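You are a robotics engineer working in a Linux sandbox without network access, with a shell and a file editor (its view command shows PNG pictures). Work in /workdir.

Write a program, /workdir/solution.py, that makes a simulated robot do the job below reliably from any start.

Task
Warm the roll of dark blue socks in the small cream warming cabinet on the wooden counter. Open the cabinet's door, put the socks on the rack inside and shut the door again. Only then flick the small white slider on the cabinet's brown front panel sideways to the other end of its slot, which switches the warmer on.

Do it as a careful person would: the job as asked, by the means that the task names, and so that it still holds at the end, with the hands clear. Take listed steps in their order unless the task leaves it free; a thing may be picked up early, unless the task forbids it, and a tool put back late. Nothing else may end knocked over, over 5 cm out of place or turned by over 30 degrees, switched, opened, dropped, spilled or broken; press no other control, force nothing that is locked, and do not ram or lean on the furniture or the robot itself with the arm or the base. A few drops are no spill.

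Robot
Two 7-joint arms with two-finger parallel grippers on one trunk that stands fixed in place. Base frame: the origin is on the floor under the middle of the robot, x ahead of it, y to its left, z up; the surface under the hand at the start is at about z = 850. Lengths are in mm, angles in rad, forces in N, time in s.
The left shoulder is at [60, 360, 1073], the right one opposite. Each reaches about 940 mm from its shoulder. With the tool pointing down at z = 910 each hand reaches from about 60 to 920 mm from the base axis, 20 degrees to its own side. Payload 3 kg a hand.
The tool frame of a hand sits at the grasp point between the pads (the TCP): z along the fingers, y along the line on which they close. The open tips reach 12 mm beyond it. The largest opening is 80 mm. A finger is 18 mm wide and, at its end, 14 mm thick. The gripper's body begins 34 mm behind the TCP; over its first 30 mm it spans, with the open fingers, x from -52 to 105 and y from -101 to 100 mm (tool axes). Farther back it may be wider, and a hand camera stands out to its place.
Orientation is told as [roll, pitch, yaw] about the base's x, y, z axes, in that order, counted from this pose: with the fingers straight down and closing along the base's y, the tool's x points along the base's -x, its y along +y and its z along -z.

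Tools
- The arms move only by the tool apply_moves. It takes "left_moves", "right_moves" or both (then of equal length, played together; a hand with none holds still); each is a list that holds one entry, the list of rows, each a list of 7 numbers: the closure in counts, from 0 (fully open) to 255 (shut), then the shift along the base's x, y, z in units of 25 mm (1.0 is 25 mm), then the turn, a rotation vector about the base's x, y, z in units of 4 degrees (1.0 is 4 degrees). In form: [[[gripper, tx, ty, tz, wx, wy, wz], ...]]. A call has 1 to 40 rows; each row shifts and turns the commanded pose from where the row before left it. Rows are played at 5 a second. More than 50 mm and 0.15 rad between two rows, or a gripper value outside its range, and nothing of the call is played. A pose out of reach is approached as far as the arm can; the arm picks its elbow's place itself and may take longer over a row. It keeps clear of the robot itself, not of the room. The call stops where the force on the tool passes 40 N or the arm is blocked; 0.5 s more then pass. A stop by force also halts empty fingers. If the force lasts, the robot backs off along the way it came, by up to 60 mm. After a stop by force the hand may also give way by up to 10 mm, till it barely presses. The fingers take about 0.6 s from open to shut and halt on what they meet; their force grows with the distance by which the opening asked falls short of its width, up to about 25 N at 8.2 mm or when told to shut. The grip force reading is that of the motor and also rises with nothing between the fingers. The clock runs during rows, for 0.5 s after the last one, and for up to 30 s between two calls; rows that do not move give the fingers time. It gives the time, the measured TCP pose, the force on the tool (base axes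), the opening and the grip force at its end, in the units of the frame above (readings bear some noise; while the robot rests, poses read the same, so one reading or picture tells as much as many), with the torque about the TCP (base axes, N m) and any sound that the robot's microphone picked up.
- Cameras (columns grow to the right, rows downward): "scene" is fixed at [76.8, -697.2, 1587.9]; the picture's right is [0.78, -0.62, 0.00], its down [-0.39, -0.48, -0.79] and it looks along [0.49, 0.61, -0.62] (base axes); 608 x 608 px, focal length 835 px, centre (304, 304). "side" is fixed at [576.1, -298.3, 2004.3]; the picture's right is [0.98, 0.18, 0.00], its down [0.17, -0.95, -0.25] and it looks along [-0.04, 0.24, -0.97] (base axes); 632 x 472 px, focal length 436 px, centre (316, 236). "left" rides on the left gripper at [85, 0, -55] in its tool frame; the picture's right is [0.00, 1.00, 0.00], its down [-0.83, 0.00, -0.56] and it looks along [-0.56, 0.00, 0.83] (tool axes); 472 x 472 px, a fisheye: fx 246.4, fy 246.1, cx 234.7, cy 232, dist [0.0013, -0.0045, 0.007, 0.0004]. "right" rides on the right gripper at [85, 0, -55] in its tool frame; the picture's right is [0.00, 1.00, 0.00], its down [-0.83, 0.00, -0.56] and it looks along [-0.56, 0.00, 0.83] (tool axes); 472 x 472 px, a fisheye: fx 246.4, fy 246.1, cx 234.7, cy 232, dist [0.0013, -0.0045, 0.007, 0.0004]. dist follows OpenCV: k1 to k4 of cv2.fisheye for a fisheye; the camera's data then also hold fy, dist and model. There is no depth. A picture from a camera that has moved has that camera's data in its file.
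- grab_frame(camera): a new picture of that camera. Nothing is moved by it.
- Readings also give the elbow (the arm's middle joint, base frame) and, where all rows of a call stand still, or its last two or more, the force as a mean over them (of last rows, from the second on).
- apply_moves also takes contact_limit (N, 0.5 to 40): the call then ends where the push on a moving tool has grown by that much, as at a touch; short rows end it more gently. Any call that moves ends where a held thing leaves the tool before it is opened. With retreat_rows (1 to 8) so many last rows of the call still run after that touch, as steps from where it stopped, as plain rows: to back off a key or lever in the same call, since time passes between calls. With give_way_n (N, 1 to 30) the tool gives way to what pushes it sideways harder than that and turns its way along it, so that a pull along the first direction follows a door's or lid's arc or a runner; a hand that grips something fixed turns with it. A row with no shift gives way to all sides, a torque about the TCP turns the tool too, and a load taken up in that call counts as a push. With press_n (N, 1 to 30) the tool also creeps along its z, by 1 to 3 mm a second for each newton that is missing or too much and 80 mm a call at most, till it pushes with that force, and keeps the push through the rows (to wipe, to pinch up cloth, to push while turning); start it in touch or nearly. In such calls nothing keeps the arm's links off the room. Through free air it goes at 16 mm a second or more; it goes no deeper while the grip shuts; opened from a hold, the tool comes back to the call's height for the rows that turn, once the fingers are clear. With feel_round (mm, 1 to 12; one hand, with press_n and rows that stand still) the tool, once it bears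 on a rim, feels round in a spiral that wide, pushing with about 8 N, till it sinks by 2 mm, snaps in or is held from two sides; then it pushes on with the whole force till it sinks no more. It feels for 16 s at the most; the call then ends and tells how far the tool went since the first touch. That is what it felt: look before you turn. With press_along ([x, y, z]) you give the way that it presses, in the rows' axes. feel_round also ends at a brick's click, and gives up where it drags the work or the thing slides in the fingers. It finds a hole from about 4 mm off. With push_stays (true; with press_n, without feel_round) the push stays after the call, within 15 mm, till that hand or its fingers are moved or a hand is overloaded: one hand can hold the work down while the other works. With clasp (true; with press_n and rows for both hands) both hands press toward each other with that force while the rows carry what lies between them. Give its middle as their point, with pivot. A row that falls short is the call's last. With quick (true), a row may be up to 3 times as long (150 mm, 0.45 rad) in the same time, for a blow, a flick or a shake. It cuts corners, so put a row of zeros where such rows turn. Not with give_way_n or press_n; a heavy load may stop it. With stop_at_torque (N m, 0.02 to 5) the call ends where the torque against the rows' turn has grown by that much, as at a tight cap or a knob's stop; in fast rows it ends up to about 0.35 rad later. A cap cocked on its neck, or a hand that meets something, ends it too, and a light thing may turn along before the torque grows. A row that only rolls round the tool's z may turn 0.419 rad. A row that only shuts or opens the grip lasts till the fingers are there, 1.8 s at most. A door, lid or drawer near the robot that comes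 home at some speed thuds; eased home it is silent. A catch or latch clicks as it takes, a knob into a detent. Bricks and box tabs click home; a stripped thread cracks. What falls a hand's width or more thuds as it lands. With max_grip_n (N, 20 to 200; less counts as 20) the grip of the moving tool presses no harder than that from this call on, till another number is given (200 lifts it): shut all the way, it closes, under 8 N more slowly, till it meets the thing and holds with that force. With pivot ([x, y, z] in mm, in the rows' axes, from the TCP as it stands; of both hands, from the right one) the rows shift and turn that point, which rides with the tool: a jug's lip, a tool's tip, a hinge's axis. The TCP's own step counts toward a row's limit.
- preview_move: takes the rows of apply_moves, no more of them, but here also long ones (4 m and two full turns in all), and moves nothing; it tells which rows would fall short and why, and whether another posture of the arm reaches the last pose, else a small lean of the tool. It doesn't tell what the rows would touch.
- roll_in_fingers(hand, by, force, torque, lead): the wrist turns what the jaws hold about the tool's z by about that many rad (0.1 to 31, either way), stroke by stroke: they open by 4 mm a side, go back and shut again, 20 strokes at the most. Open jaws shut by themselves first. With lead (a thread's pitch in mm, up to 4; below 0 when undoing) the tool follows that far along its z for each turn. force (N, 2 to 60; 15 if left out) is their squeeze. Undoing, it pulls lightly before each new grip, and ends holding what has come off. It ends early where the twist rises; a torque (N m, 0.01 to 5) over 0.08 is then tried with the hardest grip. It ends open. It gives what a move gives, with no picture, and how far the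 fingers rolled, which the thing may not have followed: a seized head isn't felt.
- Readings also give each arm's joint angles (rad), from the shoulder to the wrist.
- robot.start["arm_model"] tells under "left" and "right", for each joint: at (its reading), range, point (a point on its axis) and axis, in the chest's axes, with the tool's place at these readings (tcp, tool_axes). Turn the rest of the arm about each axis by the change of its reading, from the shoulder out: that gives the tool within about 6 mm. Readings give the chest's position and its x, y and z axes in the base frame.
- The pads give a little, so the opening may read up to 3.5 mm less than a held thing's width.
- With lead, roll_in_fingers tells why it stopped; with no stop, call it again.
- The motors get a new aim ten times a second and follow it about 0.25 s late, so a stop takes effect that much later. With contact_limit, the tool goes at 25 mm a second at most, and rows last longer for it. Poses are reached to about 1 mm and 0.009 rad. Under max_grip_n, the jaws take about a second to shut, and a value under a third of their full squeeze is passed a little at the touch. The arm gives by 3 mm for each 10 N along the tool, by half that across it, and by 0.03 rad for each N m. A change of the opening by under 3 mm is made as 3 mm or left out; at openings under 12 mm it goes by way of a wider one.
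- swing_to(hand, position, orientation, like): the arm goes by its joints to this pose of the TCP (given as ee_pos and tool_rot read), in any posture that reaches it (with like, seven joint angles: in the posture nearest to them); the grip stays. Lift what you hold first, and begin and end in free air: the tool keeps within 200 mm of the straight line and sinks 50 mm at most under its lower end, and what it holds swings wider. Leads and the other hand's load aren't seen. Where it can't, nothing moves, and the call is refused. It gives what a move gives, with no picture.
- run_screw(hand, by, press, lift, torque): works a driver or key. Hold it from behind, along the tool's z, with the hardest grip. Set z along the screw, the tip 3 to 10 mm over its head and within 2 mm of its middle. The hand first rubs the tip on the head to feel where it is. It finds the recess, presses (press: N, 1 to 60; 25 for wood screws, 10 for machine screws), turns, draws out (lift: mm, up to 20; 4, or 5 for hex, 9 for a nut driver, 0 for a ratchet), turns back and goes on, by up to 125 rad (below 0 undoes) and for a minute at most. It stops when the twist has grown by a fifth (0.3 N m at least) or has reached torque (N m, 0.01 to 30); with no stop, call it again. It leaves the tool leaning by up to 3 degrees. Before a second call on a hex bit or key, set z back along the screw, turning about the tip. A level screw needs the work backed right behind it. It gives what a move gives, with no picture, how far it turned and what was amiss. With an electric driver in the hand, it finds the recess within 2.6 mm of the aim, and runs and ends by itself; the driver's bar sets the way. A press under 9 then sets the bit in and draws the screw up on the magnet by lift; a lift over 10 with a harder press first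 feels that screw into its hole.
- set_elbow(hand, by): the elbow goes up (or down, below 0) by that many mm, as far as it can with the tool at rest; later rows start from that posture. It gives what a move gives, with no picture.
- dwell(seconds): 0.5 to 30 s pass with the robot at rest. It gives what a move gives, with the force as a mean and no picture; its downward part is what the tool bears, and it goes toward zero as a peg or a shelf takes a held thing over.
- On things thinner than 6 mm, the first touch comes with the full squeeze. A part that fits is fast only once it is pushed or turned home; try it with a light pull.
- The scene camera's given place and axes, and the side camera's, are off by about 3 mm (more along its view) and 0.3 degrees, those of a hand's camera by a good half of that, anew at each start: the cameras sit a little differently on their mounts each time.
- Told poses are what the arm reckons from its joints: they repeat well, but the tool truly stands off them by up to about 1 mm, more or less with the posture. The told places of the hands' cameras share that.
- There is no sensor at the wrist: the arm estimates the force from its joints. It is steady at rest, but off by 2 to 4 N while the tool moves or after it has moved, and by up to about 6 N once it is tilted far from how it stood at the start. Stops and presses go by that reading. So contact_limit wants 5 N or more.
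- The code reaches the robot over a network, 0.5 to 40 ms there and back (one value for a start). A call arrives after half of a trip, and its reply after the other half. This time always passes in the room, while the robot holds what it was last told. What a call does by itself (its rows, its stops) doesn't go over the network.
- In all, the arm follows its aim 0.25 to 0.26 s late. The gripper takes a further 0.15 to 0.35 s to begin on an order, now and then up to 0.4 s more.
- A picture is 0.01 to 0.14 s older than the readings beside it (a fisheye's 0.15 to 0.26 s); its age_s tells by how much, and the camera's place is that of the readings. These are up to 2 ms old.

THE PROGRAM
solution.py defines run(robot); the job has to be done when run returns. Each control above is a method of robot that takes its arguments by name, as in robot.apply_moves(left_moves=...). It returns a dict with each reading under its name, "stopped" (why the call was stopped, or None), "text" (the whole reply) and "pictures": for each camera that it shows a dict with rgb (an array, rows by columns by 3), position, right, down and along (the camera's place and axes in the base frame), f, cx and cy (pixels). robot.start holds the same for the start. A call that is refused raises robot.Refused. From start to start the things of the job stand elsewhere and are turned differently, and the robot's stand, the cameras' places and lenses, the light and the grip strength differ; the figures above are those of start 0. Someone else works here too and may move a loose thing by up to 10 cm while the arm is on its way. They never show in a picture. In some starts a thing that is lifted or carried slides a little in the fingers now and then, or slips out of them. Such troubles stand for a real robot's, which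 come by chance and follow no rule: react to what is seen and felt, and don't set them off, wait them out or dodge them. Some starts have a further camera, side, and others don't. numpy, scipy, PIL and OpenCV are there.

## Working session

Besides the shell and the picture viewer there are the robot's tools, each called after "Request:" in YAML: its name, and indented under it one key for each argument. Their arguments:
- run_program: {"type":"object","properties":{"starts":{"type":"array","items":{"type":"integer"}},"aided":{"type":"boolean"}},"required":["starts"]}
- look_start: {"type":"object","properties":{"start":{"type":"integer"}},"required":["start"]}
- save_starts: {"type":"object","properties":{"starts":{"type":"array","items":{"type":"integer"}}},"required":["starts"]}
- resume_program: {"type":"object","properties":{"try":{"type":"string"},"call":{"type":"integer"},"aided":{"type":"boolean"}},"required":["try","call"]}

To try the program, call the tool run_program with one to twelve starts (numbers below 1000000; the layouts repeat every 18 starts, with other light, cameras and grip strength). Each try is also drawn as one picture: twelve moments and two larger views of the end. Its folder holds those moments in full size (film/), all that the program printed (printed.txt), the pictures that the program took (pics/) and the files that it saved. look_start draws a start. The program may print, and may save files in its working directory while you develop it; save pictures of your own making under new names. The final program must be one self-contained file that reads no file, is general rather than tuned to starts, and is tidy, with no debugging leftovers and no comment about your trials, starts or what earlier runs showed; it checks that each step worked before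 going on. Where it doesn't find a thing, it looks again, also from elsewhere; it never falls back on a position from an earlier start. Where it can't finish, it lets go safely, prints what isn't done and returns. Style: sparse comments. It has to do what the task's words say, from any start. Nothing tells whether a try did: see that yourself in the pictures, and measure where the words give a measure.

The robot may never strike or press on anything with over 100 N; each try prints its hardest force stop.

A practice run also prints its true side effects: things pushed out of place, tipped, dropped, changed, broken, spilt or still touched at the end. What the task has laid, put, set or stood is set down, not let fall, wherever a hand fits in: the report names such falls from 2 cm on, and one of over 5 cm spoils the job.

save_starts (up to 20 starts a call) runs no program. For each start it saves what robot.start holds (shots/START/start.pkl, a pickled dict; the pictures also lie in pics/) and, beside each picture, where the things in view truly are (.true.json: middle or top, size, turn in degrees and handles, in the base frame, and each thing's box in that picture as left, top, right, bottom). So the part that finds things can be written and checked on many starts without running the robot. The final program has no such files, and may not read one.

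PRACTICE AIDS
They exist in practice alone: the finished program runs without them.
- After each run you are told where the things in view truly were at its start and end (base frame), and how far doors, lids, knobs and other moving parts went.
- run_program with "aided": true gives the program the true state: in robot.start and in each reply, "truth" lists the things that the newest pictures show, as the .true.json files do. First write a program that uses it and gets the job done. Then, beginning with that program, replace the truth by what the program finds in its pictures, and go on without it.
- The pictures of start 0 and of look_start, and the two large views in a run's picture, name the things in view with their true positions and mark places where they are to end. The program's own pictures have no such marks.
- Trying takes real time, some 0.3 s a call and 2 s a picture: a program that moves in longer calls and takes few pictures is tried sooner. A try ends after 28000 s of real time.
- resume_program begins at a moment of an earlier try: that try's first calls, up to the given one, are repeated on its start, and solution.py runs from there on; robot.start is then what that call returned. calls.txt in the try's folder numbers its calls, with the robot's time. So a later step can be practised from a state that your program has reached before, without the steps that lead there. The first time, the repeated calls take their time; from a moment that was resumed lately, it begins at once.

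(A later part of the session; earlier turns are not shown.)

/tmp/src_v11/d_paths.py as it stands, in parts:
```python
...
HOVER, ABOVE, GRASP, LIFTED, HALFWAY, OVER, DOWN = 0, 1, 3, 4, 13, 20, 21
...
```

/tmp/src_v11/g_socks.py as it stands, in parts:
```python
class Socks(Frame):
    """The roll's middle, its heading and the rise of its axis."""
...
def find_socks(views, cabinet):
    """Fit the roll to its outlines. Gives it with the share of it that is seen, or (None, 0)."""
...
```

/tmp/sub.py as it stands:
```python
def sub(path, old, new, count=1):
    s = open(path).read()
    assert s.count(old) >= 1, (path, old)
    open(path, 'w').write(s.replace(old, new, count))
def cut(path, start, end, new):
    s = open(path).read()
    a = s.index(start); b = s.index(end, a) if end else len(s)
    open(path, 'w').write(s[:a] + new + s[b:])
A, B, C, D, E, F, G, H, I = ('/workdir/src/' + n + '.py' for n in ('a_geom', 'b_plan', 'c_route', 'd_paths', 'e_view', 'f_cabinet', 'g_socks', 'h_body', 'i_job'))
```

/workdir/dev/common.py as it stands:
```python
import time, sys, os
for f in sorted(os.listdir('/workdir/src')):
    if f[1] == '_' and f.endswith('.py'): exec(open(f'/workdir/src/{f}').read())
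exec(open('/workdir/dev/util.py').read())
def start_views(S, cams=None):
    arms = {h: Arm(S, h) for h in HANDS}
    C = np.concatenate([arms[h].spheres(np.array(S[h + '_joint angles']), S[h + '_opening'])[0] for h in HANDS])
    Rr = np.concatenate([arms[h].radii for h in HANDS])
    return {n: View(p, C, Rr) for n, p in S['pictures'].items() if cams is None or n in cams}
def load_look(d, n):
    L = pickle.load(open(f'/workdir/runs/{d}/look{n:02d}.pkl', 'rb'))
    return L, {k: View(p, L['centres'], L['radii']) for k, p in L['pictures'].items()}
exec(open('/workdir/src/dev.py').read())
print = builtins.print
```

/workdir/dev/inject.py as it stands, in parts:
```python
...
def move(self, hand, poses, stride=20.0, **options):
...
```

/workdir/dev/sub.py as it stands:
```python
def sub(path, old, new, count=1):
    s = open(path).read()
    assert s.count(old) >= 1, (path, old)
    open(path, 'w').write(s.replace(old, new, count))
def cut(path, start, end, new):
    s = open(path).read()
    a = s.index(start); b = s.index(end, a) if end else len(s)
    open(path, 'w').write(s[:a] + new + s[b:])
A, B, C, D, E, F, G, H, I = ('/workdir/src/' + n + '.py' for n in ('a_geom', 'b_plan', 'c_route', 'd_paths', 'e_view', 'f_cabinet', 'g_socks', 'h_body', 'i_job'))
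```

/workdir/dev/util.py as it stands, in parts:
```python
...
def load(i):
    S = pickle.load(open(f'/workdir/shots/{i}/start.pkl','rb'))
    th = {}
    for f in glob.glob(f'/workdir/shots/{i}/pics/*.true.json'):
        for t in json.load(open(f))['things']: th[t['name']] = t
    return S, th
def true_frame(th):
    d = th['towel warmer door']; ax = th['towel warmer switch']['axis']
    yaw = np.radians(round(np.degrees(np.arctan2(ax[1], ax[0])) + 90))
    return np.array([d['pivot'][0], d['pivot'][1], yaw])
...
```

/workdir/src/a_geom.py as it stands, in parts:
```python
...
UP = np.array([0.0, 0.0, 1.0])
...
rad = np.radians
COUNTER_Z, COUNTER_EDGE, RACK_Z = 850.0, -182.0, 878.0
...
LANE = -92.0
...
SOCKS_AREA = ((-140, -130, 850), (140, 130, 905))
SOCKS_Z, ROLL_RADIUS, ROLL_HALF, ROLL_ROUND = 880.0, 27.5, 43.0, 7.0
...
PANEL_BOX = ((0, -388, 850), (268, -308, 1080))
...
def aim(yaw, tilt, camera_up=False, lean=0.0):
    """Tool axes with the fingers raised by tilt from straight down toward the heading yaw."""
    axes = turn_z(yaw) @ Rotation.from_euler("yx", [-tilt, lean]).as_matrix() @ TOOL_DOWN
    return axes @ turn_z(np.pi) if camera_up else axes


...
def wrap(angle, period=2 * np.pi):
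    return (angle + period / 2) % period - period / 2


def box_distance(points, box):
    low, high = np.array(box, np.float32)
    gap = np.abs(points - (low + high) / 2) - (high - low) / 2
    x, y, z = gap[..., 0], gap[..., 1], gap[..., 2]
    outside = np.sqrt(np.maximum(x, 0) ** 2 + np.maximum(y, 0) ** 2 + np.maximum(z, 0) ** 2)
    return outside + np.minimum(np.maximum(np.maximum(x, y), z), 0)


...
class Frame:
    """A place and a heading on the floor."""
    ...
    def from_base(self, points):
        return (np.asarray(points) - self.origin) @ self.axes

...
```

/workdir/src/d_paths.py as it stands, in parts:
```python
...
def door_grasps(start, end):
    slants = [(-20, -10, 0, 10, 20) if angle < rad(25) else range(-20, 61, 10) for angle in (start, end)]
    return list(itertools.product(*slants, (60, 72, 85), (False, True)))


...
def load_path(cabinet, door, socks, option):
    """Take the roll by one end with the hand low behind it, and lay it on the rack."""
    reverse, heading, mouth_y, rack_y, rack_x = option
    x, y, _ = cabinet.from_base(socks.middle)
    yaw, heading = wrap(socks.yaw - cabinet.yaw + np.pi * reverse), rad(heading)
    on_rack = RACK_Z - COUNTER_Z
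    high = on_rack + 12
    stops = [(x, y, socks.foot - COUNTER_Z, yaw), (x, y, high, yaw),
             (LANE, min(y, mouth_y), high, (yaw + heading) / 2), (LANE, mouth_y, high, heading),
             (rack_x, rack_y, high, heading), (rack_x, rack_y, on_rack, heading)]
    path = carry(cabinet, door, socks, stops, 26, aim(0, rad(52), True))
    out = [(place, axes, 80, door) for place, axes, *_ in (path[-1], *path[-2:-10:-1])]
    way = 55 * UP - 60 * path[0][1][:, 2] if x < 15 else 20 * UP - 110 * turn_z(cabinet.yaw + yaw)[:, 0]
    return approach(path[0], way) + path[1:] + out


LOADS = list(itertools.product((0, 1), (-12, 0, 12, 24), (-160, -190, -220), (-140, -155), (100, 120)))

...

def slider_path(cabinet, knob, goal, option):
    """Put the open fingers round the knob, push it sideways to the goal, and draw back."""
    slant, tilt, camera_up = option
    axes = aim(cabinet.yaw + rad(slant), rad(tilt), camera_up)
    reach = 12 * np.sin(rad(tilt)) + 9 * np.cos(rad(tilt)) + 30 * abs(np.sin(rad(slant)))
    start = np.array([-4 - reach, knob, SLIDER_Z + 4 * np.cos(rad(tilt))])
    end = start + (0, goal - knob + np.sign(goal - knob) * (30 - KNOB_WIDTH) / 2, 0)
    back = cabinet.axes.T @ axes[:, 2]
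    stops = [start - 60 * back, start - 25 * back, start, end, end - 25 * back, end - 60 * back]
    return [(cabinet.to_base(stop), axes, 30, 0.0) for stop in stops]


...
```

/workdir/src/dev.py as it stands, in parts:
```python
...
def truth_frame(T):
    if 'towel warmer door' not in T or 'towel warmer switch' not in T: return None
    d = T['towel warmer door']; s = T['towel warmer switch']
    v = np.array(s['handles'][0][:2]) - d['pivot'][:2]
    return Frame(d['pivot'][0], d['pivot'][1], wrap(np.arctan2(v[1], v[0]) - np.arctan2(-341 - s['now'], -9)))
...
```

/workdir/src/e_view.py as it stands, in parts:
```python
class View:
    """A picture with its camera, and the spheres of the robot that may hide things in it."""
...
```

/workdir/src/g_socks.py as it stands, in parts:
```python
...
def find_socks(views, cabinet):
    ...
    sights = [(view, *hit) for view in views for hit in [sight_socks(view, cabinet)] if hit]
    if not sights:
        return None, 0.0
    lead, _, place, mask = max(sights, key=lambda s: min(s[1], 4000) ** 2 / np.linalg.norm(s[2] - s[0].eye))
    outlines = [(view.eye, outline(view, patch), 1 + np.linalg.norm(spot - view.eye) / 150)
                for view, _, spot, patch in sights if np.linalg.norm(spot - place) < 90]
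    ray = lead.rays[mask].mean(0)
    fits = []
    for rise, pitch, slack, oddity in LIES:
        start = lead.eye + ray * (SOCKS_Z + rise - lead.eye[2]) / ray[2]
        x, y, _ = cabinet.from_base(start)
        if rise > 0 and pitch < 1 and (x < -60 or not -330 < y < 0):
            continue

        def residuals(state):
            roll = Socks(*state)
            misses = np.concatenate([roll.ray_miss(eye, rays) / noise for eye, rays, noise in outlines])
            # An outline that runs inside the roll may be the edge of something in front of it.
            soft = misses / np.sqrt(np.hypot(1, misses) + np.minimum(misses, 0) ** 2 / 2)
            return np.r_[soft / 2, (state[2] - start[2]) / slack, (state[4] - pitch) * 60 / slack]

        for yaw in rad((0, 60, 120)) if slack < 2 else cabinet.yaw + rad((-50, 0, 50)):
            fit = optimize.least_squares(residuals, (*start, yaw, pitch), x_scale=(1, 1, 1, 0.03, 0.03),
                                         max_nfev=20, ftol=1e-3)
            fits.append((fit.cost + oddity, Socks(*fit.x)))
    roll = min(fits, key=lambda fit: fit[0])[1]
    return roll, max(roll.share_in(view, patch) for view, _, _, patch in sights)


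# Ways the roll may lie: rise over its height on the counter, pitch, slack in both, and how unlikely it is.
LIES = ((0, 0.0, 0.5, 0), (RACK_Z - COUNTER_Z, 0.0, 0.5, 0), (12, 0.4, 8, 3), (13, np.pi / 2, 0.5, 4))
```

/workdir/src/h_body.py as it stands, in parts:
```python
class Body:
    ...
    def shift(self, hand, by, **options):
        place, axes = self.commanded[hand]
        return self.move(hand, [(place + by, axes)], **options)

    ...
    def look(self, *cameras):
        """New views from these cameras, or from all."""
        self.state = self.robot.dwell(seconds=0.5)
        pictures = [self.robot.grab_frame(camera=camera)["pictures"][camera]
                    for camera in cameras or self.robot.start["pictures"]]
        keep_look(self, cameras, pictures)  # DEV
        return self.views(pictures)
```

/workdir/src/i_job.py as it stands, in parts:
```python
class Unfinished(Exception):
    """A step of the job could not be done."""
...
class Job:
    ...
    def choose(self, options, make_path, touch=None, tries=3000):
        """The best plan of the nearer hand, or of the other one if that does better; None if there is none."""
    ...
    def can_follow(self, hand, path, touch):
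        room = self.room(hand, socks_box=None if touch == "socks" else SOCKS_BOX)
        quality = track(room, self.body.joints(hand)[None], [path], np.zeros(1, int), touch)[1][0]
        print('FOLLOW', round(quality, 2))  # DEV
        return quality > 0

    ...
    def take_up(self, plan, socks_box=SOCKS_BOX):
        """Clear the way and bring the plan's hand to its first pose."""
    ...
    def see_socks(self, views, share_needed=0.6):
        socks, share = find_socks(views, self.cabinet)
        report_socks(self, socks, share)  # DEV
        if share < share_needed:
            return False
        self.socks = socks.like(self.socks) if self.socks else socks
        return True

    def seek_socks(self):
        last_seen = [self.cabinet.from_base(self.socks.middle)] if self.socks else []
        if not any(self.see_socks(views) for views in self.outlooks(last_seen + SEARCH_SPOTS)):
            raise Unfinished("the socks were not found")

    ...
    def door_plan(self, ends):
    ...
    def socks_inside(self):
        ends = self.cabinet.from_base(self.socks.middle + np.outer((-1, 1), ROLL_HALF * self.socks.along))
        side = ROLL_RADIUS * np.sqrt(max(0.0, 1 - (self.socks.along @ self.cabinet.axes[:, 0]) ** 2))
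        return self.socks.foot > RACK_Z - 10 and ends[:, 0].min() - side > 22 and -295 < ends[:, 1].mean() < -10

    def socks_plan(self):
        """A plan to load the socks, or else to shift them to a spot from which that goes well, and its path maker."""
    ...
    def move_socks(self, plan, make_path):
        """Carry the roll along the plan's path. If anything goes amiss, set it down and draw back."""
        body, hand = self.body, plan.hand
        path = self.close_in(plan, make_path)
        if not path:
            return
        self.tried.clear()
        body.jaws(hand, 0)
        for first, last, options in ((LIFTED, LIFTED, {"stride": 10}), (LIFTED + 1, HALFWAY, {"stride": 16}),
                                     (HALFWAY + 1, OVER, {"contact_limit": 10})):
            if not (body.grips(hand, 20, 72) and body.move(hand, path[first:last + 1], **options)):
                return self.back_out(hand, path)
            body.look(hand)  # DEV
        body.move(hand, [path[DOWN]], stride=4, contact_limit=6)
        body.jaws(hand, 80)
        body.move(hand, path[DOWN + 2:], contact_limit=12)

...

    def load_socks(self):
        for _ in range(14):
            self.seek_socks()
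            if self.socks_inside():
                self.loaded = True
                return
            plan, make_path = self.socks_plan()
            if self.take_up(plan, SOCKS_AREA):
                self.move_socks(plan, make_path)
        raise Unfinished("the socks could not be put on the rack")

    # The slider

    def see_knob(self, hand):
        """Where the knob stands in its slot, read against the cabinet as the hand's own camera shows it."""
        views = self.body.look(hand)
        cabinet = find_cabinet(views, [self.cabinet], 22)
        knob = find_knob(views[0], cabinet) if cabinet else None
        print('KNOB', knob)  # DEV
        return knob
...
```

View /workdir/runs/014_start31/film.png

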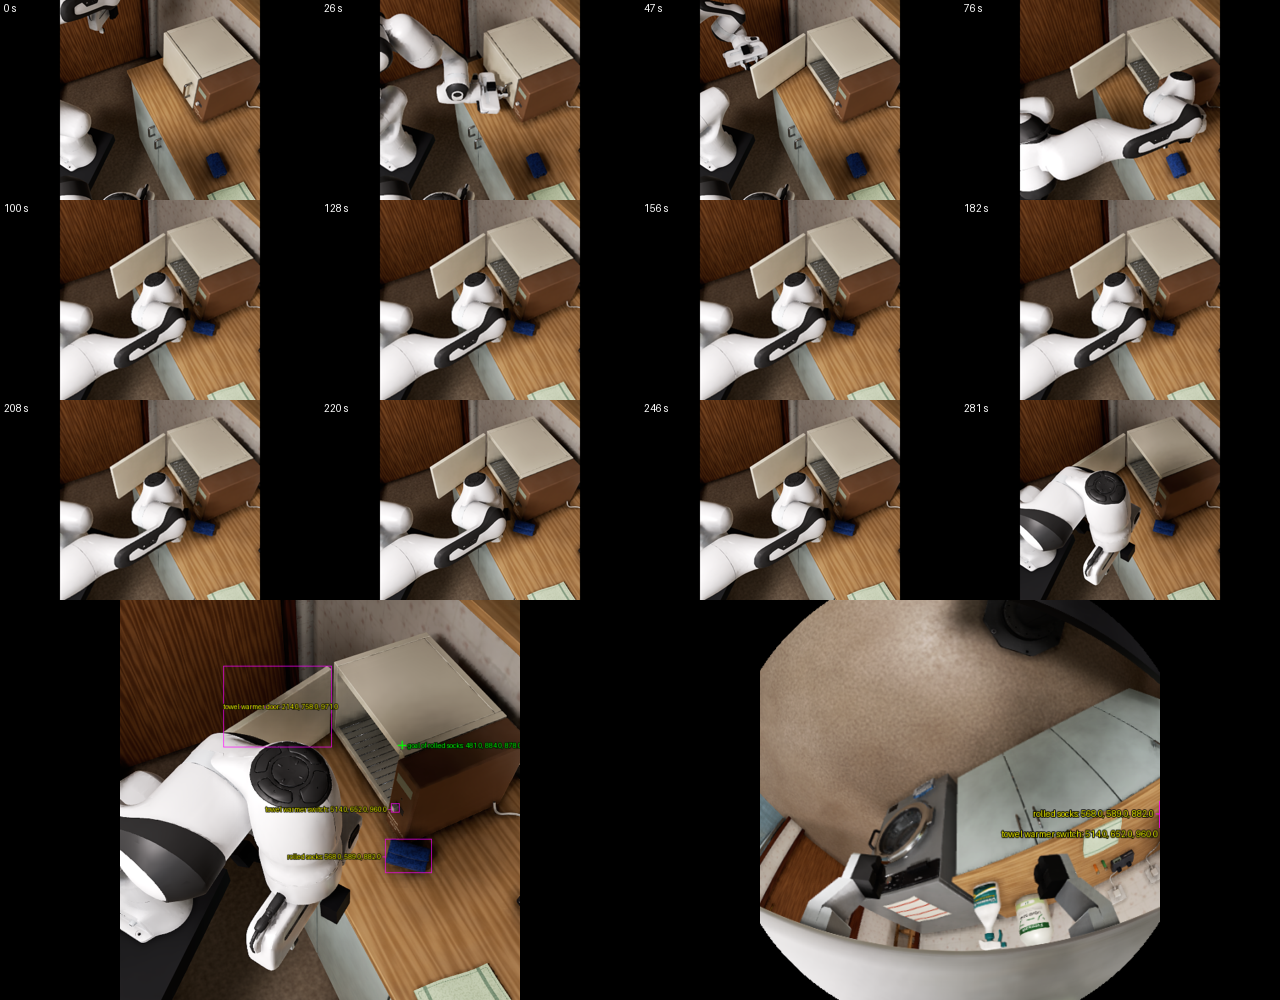

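```bash
cd /workdir; cat > /tmp/p.py <<'E'
exec(open('/workdir/dev/sub.py').read())
sub(G,"for rise, pitch, slack, oddity in LIES:","for rise, pitch, slack, oddity, place_needed in LIES:")
sub(G,"""        x, y, _ = cabinet.from_base(start)
        if rise > 0 and pitch < 1 and (x < -60 or not -330 < y < 0):
            continue
""","""        if box_distance(cabinet.from_base(start), place_needed) > 0:
            continue
""")
sub(G,"for yaw in rad((0, 60, 120)) if slack < 2 else cabinet.yaw + rad((-50, 0, 50)):","for yaw in cabinet.yaw + rad((-55, 0, 55)):")
cut(G,"# Ways the roll may lie",None,'''# Ways the roll may lie: rise over its height on the counter, pitch, slack in both, how unlikely it is, and where.
ANYWHERE = ((-3000, -3000, 0), (3000, 3000, 3000))
LIES = ((0, 0.0, 0.5, 0, ANYWHERE),  # on the counter
        (RACK_Z - COUNTER_Z, 0.0, 0.5, 0, ((8, -330, 0), (300, 0, 3000))),  # on the rack
        (13, 0.55, 4, 1, ((-50, -330, 0), (30, 0, 3000))),  # leaning on the sill
        (13, np.pi / 2, 0.5, 4, ANYWHERE))  # on end
''')
E
python3 /tmp/p.py; cat > dev/t28.py <<'E'
exec(open('/workdir/dev/common.py').read())
# socks fits on all saved looks in which the roll is near or in the cabinet and not held
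for d in sorted(os.listdir('/workdir/runs')):
    if not any(d.startswith(a) for a in sys.argv[1:]): continue
    last=[]
    for f in sorted(glob.glob(f'/workdir/runs/{d}/look*.pkl')):
        L = pickle.load(open(f, 'rb')); T = truth_frame(L['truth']); t=L['truth']['rolled socks']
        if L['truth']['towel warmer door']['now']<30 or min(L['openings'].values())<60 and any(30<o<60 and np.linalg.norm(L['poses'][h][0]-t['centre'])<50 for h,o in L['openings'].items()): continue
        p=T.from_base(t['centre'])
        if p[1]<-400 or (90<p[0] and 'all' not in sys.argv): continue
        key=(tuple(t['centre']),tuple(L['pictures']),tuple(np.round(L['poses']['left'][0]/25)),tuple(np.round(L['poses']['right'][0]/25)))
        if key in last: continue
        last.append(key)
        V=[View(p_, L['centres'], L['radii']) for k,p_ in L['pictures'].items() if k!='side']
        s,sh=find_socks(V,T)
        print(d,f[-6:-4],len(V),p.round(),round(np.degrees(wrap(rad(t['yaw'])-T.yaw,np.pi))),t['tilt'],'->',s and ((T.from_base(s.middle)-p).round(),round(np.degrees(wrap(s.yaw-T.yaw,np.pi))),round(np.degrees(s.pitch)),round(float(sh),2)),flush=True)
E
export OMP_NUM_THREADS=1; python3 dev/t28.py 014_start2 > /tmp/a.txt & python3 dev/t28.py 014_start3 014_start4 > /tmp/b.txt; wait; cat /tmp/a.txt /tmp/b.txt | sed 's/array//; s/014_start//'
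```

```text
26 08 3 [ -17. -158.  892.] 29 33 -> (([ 1., -1.,  0.]), 30, 31, 1.0)
26 09 1 [ -17. -158.  892.] 29 33 -> (([ 2., -1., -0.]), 29, 31, 1.0)
26 10 1 [ -17. -158.  892.] 29 33 -> (([ 1., -1., -1.]), 29, 31, 1.0)
26 11 3 [ -17. -158.  892.] 29 33 -> (([ 1., -1., -2.]), 29, 30, 1.0)
26 13 1 [ -17. -158.  892.] 29 33 -> (([ 2., -1.,  1.]), 29, 32, 1.0)
26 14 3 [ -17. -158.  892.] 29 33 -> (([ 2., -1., -1.]), 29, 31, 1.0)
26 30 1 [ -17. -158.  892.] 29 33 -> (([ 5., -6.,  1.]), 30, 31, 1.0)
26 31 1 [ -17. -158.  892.] 29 33 -> (([ 5., -6.,  1.]), 30, 31, 1.0)
26 32 1 [ -15. -160.  893.] 31 34 -> (([ 3., -6., -0.]), 31, 28, 1.0)
26 33 3 [ -19. -124.  884.] 73 76 -> (([11., -0., -4.]), 71, 0, 1.0)
27 12 3 [ -53. -149.  880.] 11 0 -> (([ 2., -6., -0.]), 11, 0, 1.0)
27 13 1 [ -53. -149.  880.] 11 0 -> (([ 3., -5., -0.]), 11, 0, 1.0)
27 14 1 [ -53. -149.  880.] 11 0 -> (([ 2., -4., -0.]), 11, 0, 1.0)
27 15 1 [ -53. -149.  880.] 11 0 -> (([ 1., -4., -0.]), 13, 0, 1.0)
29 08 3 [ -38. -203.  880.] -13 0 -> (([-1., -3., -0.]), -12, 0, 1.0)
29 09 1 [ -38. -203.  880.] -13 0 -> (([ 2., -4., -0.]), -11, 0, 1.0)
29 10 1 [ -38. -203.  880.] -13 0 -> (([-1., -4., -0.]), -12, 0, 0.99)
29 11 1 [ -38. -203.  880.] -13 0 -> (([ 1., -2., -0.]), -12, 0, 1.0)
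30 08 3 [ -12. -192.  894.] -16 32 -> (([ 0., -2.,  1.]), -17, 32, 1.0)
30 09 1 [ -12. -192.  894.] -16 32 -> (([ 1., -1., -3.]), -16, 31, 1.0)
30 10 1 [ -12. -192.  894.] -16 32 -> (([ 1., -1., -3.]), -17, 32, 1.0)
30 11 1 [ -12. -192.  894.] -16 32 -> (([ 0., -1., -2.]), -16, 30, 1.0)
30 12 3 [  -4. -200.  899.] -7 57 -> (([ 6., -3., -5.]), -7, 32, 1.0)
30 13 1 [  -4. -200.  899.] -7 57 -> (([ 7., -2., -5.]), -11, 33, 1.0)
30 14 1 [  -4. -200.  899.] -7 57 -> (([ 8., -2., -3.]), -12, 31, 1.0)
30 15 1 [  -4. -200.  899.] -7 57 -> (([ 8., -3., -1.]), -15, 33, 0.99)
30 16 3 [  -5. -233.  899.] -31 64 -> (([ 4., -5., -5.]), -29, 31, 0.99)
30 17 1 [  -5. -233.  899.] -31 64 -> (([-2., -4., -3.]), -25, 31, 1.0)
30 18 1 [  -5. -233.  899.] -31 64 -> (([-1., -4., -2.]), -26, 32, 1.0)
30 19 1 [  -5. -233.  899.] -31 64 -> (([ 1., -5.,  1.]), -27, 36, 1.0)
30 20 1 [  -5. -244.  892.] -48 45 -> (([ 2., -3., -2.]), -47, 31, 0.83)
30 21 3 [ -23. -259.  884.] -66 54 -> (([-2., -2., -4.]), -66, 0, 1.0)
30 22 1 [ -23. -259.  884.] -66 54 -> (([-2.,  1., -4.]), -66, 0, 1.0)
30 23 1 [ -23. -259.  884.] -66 54 -> (([-3.,  1., -4.]), -68, 0, 0.97)
30 24 3 [ -22. -259.  883.] -70 49 -> (([-2.,  1., -3.]), -69, 0, 1.0)
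34 08 3 [  49. -170.  908.] 0 0 -> (([ 1., -2.,  0.]), 1, 0, 1.0)
34 09 1 [  49. -170.  908.] 0 0 -> (([-1., -3., -0.]), 1, 0, 1.0)
34 10 1 [  49. -170.  908.] 0 0 -> (([-1., -3., -0.]), 1, 0, 1.0)
34 11 1 [  49. -170.  908.] 0 0 -> (([-0., -3., -0.]), 0, 0, 0.97)
39 14 3 [ -87. -336.  880.] 19 0 -> (([-3.,  4., -0.]), 19, 0, 0.99)
39 15 1 [ -87. -336.  880.] 19 0 -> (([-1.,  4., -0.]), 17, 0, 1.0)
39 16 1 [ -87. -336.  880.] 19 0 -> (([-1.,  3., -0.]), 19, 0, 1.0)
39 17 1 [ -87. -336.  880.] 19 0 -> (([-1.,  3., -0.]), 18, 0, 1.0)
40 08 3 [  36. -168.  908.] 11 0 -> (([-1.,  4.,  0.]), 10, 0, 1.0)
40 09 1 [  36. -168.  908.] 11 0 -> (([-1.,  6., -0.]), 10, 0, 1.0)
40 10 1 [  36. -168.  908.] 11 0 -> (([-1.,  5., -0.]), 10, 0, 1.0)
40 11 1 [  39. -164.  908.] 13 0 -> (([ 0.,  5., -0.]), 13, 0, 1.0)
```

```bash
cd /workdir; cat > /tmp/p.py <<'E'
exec(open('/workdir/dev/sub.py').read())
sub(D,"def slider_path(",'''def rake_stroke(cabinet, socks):
    """The stroke that draws the roll toward an open place, or farther onto the rack (base frame)."""
    x, y, _ = cabinet.from_base(socks.middle)
    if socks.foot > RACK_Z - 10:
        goal = (100, np.clip(y, -190, -120))
    else:
        goal = (min(x, -70), min(y, -510 if y < PANEL_BOX[0][1] else -190))
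    stroke = cabinet.axes @ (goal[0] - x, goal[1] - y, 0)
    return stroke * 55 / max(55, np.linalg.norm(stroke))


def rake_path(cabinet, door, socks, stroke, option):
    """Press the fingertips on top of the roll and draw it along."""
    heading, tilt, camera_up = option
    axes = aim(cabinet.yaw + rad(heading), rad(tilt), camera_up)
    top = socks.middle + (ROLL_RADIUS + 15) * UP - 6 * stroke / np.linalg.norm(stroke)
    back = 25 * UP - 45 * axes[:, 2]
    stops = (back, 12 * UP, -11 * UP, stroke / 2 - 11 * UP, stroke - 11 * UP, stroke + 15 * UP, stroke + back)
    return [(top + stop, axes, 14, door) for stop in stops]


RAKES = list(itertools.product(range(-90, 121, 15), (20, 35, 50, 65), (False, True)))


def slider_path(''')
sub(D,"""    slants = [(-20, -10, 0, 10, 20) if angle < rad(25) else range(-20, 61, 10) for angle in (start, end)]
    return list(itertools.product(*slants, (60, 72, 85), (False, True)))""","""    slants = [range(-30, 21 if angle < rad(25) else 61, 10) for angle in (start, end)]
    return list(itertools.product(*slants, (48, 60, 72, 85), (False, True)))""")
sub(D,"reverse, heading, mouth_y, rack_y, rack_x = option","reverse, heading, mouth_x, mouth_y, rack_x, rack_y = option")
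sub(D,"(LANE, min(y, mouth_y), high, (yaw + heading) / 2), (LANE, mouth_y, high, heading),","(mouth_x, min(y, mouth_y), high, (yaw + heading) / 2), (mouth_x, mouth_y, high, heading),")
sub(D,"LOADS = list(itertools.product((0, 1), (-12, 0, 12, 24), (-160, -190, -220), (-140, -155), (100, 120)))","LOADS = list(itertools.product((0, 1), (-12, 0, 12, 24), (LANE, LANE + 20), (-160, -190, -220), (110,), (-140, -155)))")
sub(I,'(LIFTED + 1, HALFWAY, {"stride": 16})','(LIFTED + 1, HALFWAY, {"stride": 10})')
cut(I,"    def load_socks(self):","    # The slider",'''    def rake_socks(self):
        """Draw the roll out of a place where it can't be gripped. False if there is no way to."""
        body, stroke = self.body, rake_stroke(self.cabinet, self.socks)
        if np.linalg.norm(stroke) < 25:
            return False
        plan = self.choose(RAKES, lambda option: rake_path(self.cabinet, self.door, self.socks, stroke, option), "socks")
        if not self.take_up(plan):
            return False
        hand, before = plan.hand, self.socks
        self.see_socks(body.look(hand))
        path = rake_path(self.cabinet, self.door, self.socks, stroke, plan.option)
        if np.linalg.norm(self.socks.middle - before.middle) < 25 and self.can_follow(hand, path, "socks"):
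            if body.move(hand, path[:2], contact_limit=8):
                body.move(hand, path[2:3], stride=3, contact_limit=8)
                body.shift(hand, stroke, stride=4, contact_limit=14)
                body.shift(hand, 22 * UP, stride=4)
            body.shift(hand, path[-1][0] - path[-2][0], contact_limit=12)
        return True

    def load_socks(self):
        for _ in range(20):
            self.seek_socks()
            if self.socks_inside():
                self.loaded = True
                return
            plan, make_path = self.socks_plan()
            if (plan is None or plan.quality < 0.3) and self.rake_socks():
                continue
            if self.take_up(plan, SOCKS_AREA):
                self.move_socks(plan, make_path)
        raise Unfinished("the socks could not be put on the rack")

''')
E
python3 /tmp/p.py; cat > dev/t29.py <<'E'
exec(open('/workdir/dev/common.py').read())
show=print
def print(*a,**k): pass
class Fake:
    def __init__(s,S): s.start=S
for i in map(int,sys.argv[1:]):
    S,th=load(i); cab=Frame(*true_frame(th)); t=th['rolled socks']
    job=Job(Fake(S)); job.cabinet,job.socks=cab,Socks(*t['centre'],rad(t['yaw']))
    t0=time.time(); d=job.door_plan(rad((90,80,72))); job.door=d.path[-1][3]
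    plan,mk=job.socks_plan(); job.loaded=True; c=job.door_plan([0.0])
    f=lambda p:p and (p.hand[0],p.option,round(float(p.quality),2))
    show(i,round(np.degrees(job.door)),f(d),f(plan),f(c),'%.0f'%(time.time()-t0),flush=True)
E
export OMP_NUM_THREADS=1; python3 dev/t29.py 13 31 49 2 20 38 4 22 40 0 1 3 > /tmp/a.txt & python3 dev/t29.py 5 6 7 8 9 10 11 12 14 15 16 17 > /tmp/b.txt; wait; cat /tmp/a.txt /tmp/b.txt
```

```text
13 90 ('l', (-30, -30, 60, True), 0.7) ('l', (1, 0, 0, 0), 1.0) ('l', (-30, -30, 85, True), 0.74) 12
31 90 ('l', (-30, -30, 72, False), 0.7) ('l', (0, 1, 20, 0), 1.0) ('l', (-30, -30, 72, False), 0.71) 14
49 90 ('l', (-30, -30, 60, True), 0.69) ('l', (1, 0, 0, 0), 1.0) ('l', (-30, -30, 85, True), 0.73) 14
2 80 ('r', (-30, 60, 72, True), 0.95) ('r', (0, -12, -72.0, -220, 110, -155), 0.73) ('r', (60, 10, 72, True), 0.95) 11
20 80 ('r', (-20, 60, 72, True), 0.95) ('r', (0, 12, -92.0, -190, 110, -140), 0.73) ('r', (60, 10, 72, True), 0.95) 11
38 80 ('r', (-30, 60, 72, True), 0.95) ('r', (0, 0, -92.0, -190, 110, -140), 0.73) ('r', (60, 10, 72, True), 0.95) 11
4 90 ('r', (-20, -20, 60, True), 1.0) ('r', (1, 12, -72.0, -190, 110, -140), 0.73) ('r', (-20, -10, 60, True), 1.0) 7
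22 90 ('r', (-20, -20, 60, True), 1.0) ('r', (1, -12, -72.0, -160, 110, -155), 0.73) ('r', (-20, -10, 60, True), 1.0) 6
40 90 ('r', (-20, -20, 60, True), 1.0) ('r', (1, -12, -72.0, -190, 110, -155), 0.73) ('r', (-20, -10, 60, True), 1.0) 7
0 90 ('l', (-20, -20, 60, False), 1.0) ('r', (1, -12, -72.0, -220, 110, -155), 0.73) ('l', (-10, -30, 60, True), 0.89) 9
1 90 ('l', (-20, 50, 60, False), 1.0) ('r', (0, 0, 0, 0), 1.0) ('l', (50, -20, 85, True), 1.0) 15
3 90 ('l', (10, 40, 60, True), 1.0) ('r', (1, 0, -72.0, -190, 110, -140), 0.63) ('l', (-20, -30, 60, True), 0.89) 8
5 90 ('l', (-20, -20, 60, False), 1.0) ('l', (0, 12, -92.0, -190, 110, -155), 0.73) ('l', (0, -20, 60, True), 1.0) 10
6 90 ('l', (-20, -20, 60, False), 1.0) ('r', (1, 0, 0, 0), 1.0) ('l', (-20, -10, 60, False), 1.0) 17
7 90 ('l', (-20, 0, 60, True), 1.0) ('r', (1, 0, 0, 0), 1.0) ('l', (0, -10, 60, False), 0.98) 14
8 90 ('l', (-30, -20, 72, True), 1.0) ('l', (0, 12, -72.0, -190, 110, -155), 0.73) ('l', (10, -20, 60, True), 1.0) 9
9 90 ('l', (-20, -20, 60, False), 1.0) ('r', (0, 0, -92.0, -190, 110, -155), 0.73) ('l', (-10, -30, 60, True), 0.89) 8
10 90 ('l', (-20, -20, 60, False), 1.0) ('r', (0, 12, -92.0, -190, 110, -140), 0.73) ('l', (-20, -20, 60, False), 1.0) 9
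11 90 ('l', (-30, 20, 72, True), 1.0) ('l', (0, 12, -72.0, -190, 110, -155), 0.73) ('l', (10, -30, 72, True), 1.0) 8
12 90 ('l', (-20, -20, 60, False), 1.0) ('l', (0, -12, -72.0, -190, 110, -155), 0.73) ('l', (-10, -10, 60, False), 1.0) 10
14 90 ('l', (-30, 10, 72, True), 1.0) ('l', (0, 12, -72.0, -190, 110, -155), 0.73) ('l', (10, -20, 60, True), 1.0) 8
15 90 ('l', (10, 40, 60, True), 1.0) ('r', (1, -12, -92.0, -160, 110, -155), 0.73) ('l', (-10, -30, 60, True), 0.89) 9
16 90 ('l', (10, 40, 60, True), 1.0) ('r', (0, 0, -92.0, -220, 110, -155), 0.73) ('l', (-10, -30, 60, True), 0.89) 8
17 90 ('l', (-20, 50, 60, False), 1.0) ('r', (0, 0, -92.0, -220, 110, -155), 0.73) ('l', (40, -20, 85, True), 1.0) 10
```

```bash
cd /workdir && ls && wc -l src/*.py && cat build.py && cat src/dev.py && cat dev/inject.py
```

```text
build.py
dev
mont.py
pics
runs
shots
solution.py
src
start0
summ.py
  177 src/a_geom.py
   98 src/b_plan.py
   42 src/c_route.py
  130 src/d_paths.py
   44 src/dev.py
   68 src/e_view.py
  186 src/f_cabinet.py
  113 src/g_socks.py
  119 src/h_body.py
  402 src/i_job.py
 1379 total
import sys, glob
final = len(sys.argv) > 1 and sys.argv[1] == 'final'
text = ''.join(open(f).read() for f in sorted(glob.glob('/workdir/src/[a-z]_*.py')))
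if final:
    text = ''.join(l for l in text.splitlines(True) if not l.rstrip().endswith('# DEV')).replace(' as refusal', '')
else:
    text += open('/workdir/src/dev.py').read()
    if len(sys.argv) > 1: text += open(sys.argv[1]).read()
compile(text, 'solution.py', 'exec')
open('/workdir/solution.py', 'w').write(text)
print(len(text.splitlines()), 'lines')


import pickle, time
np.set_printoptions(precision=2, suppress=True, linewidth=200)
TRUTH = {}
def note_truth(L):
    TRUTH.update({t['name']: t for t in L.get('truth', [])})
def trace(b, h, what):
    L = b.state
    note_truth(L)
    tr = {t['name']: t for t in L.get('truth', [])}
    extra = ''
    if 'towel warmer door' in tr: extra += ' door %.1f' % tr['towel warmer door']['now']
    if 'towel warmer switch' in tr: extra += ' sw %.1f' % tr['towel warmer switch']['now']
    if 'rolled socks' in tr: extra += ' socks %s %s %s' % (tr['rolled socks']['centre'], tr['rolled socks'].get('yaw'), tr['rolled socks'].get('tilt'))
    odd = [l[:150] for l in L['text'].split('\n') if not l.startswith(('clock', 'left_', 'right_', 'chest', 'left joints', 'right joints', 'stops so far'))]
    print(' ', h[0], what, 't', L['clock'], L[h + '_ee_pos'], 'F', L[h + '_contact_force'], 'op', L[h + '_opening'], L[h + '_gripper_force'], extra, odd or '')
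LOOKS = [0]
def keep_look(b, cameras, pictures):
    note_truth(b.state)
    LOOKS[0] += 1
    print('LOOK', LOOKS[0], cameras, b.state['clock'])
    cams = cameras or list(b.robot.start['pictures'])
    centres = np.concatenate([b.spheres(hand)[0] for hand in HANDS])
    radii = np.concatenate([b.arms[hand].radii for hand in HANDS])
    pickle.dump(dict(pictures=dict(zip(cams, pictures)), centres=centres, radii=radii, truth=dict(TRUTH), poses={h: b.pose(h) for h in HANDS},
                     openings={h: b.opening(h) for h in HANDS}), open('look%02d.pkl' % LOOKS[0], 'wb'))
def truth_frame(T):
    if 'towel warmer door' not in T or 'towel warmer switch' not in T: return None
    d = T['towel warmer door']; s = T['towel warmer switch']
    v = np.array(s['handles'][0][:2]) - d['pivot'][:2]
    return Frame(d['pivot'][0], d['pivot'][1], wrap(np.arctan2(v[1], v[0]) - np.arctan2(-341 - s['now'], -9)))
def report(job, what, cabinet, door, agreeing, share):
    T = truth_frame(TRUTH); err = ''
    if T: err = 'err', (T.from_base(cabinet.to_base(HANDLE)) - HANDLE)[:2].round(1), round(np.degrees(wrap(cabinet.yaw - T.yaw)), 2), 'door', TRUTH['towel warmer door']['now']
    print('FIT', what, cabinet.origin[:2].round(1), round(np.degrees(cabinet.yaw), 2), 'door %.1f' % np.degrees(door), agreeing, round(share, 2), *err)
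def report_socks(job, s, share):
    t = TRUTH.get('rolled socks'); err = ''
    if s and t: err = 'err', (Frame(*t['centre'][:2], rad(t['yaw'])).from_base(s.middle) - (0, -4.5, t['centre'][2])).round(1), round(np.degrees(wrap(s.yaw - rad(t['yaw']), np.pi)))
    print('SOCKS', s and (job.cabinet.from_base(s.middle).round(), round(np.degrees(wrap(s.yaw - job.cabinet.yaw))), round(np.degrees(s.pitch))), round(share, 2), *err)
import builtins
def print(*a):
    with open('log.txt', 'a') as f: builtins.print(*a, file=f)
    if str(a[0]).startswith(('Done', 'Stopped')): builtins.print(*a)

_move = Body.move
INJECT = {'left': 1}
def move(self, hand, poses, stride=20.0, **options):
    if INJECT['left'] and options.get('contact_limit') == 10 and self.closure[hand] == 255 and len(poses) == 7:
        INJECT['left'] -= 1
        share = (abs(self.robot.start['left_ee_pos'][0]) * 7.31) % 1
        k = 1 + 4.2 * share
        a, b = poses[int(k) - 1], poses[int(k)]
        _move(self, hand, list(poses[:int(k)]) + [(a[0] + (k % 1) * (b[0] - a[0]), a[1])], stride, **options)
        print('INJECTED SLIP', round(k, 2))
        self.jaws(hand, 66)
        return False
    return _move(self, hand, poses, stride, **options)
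Body.move = move
```

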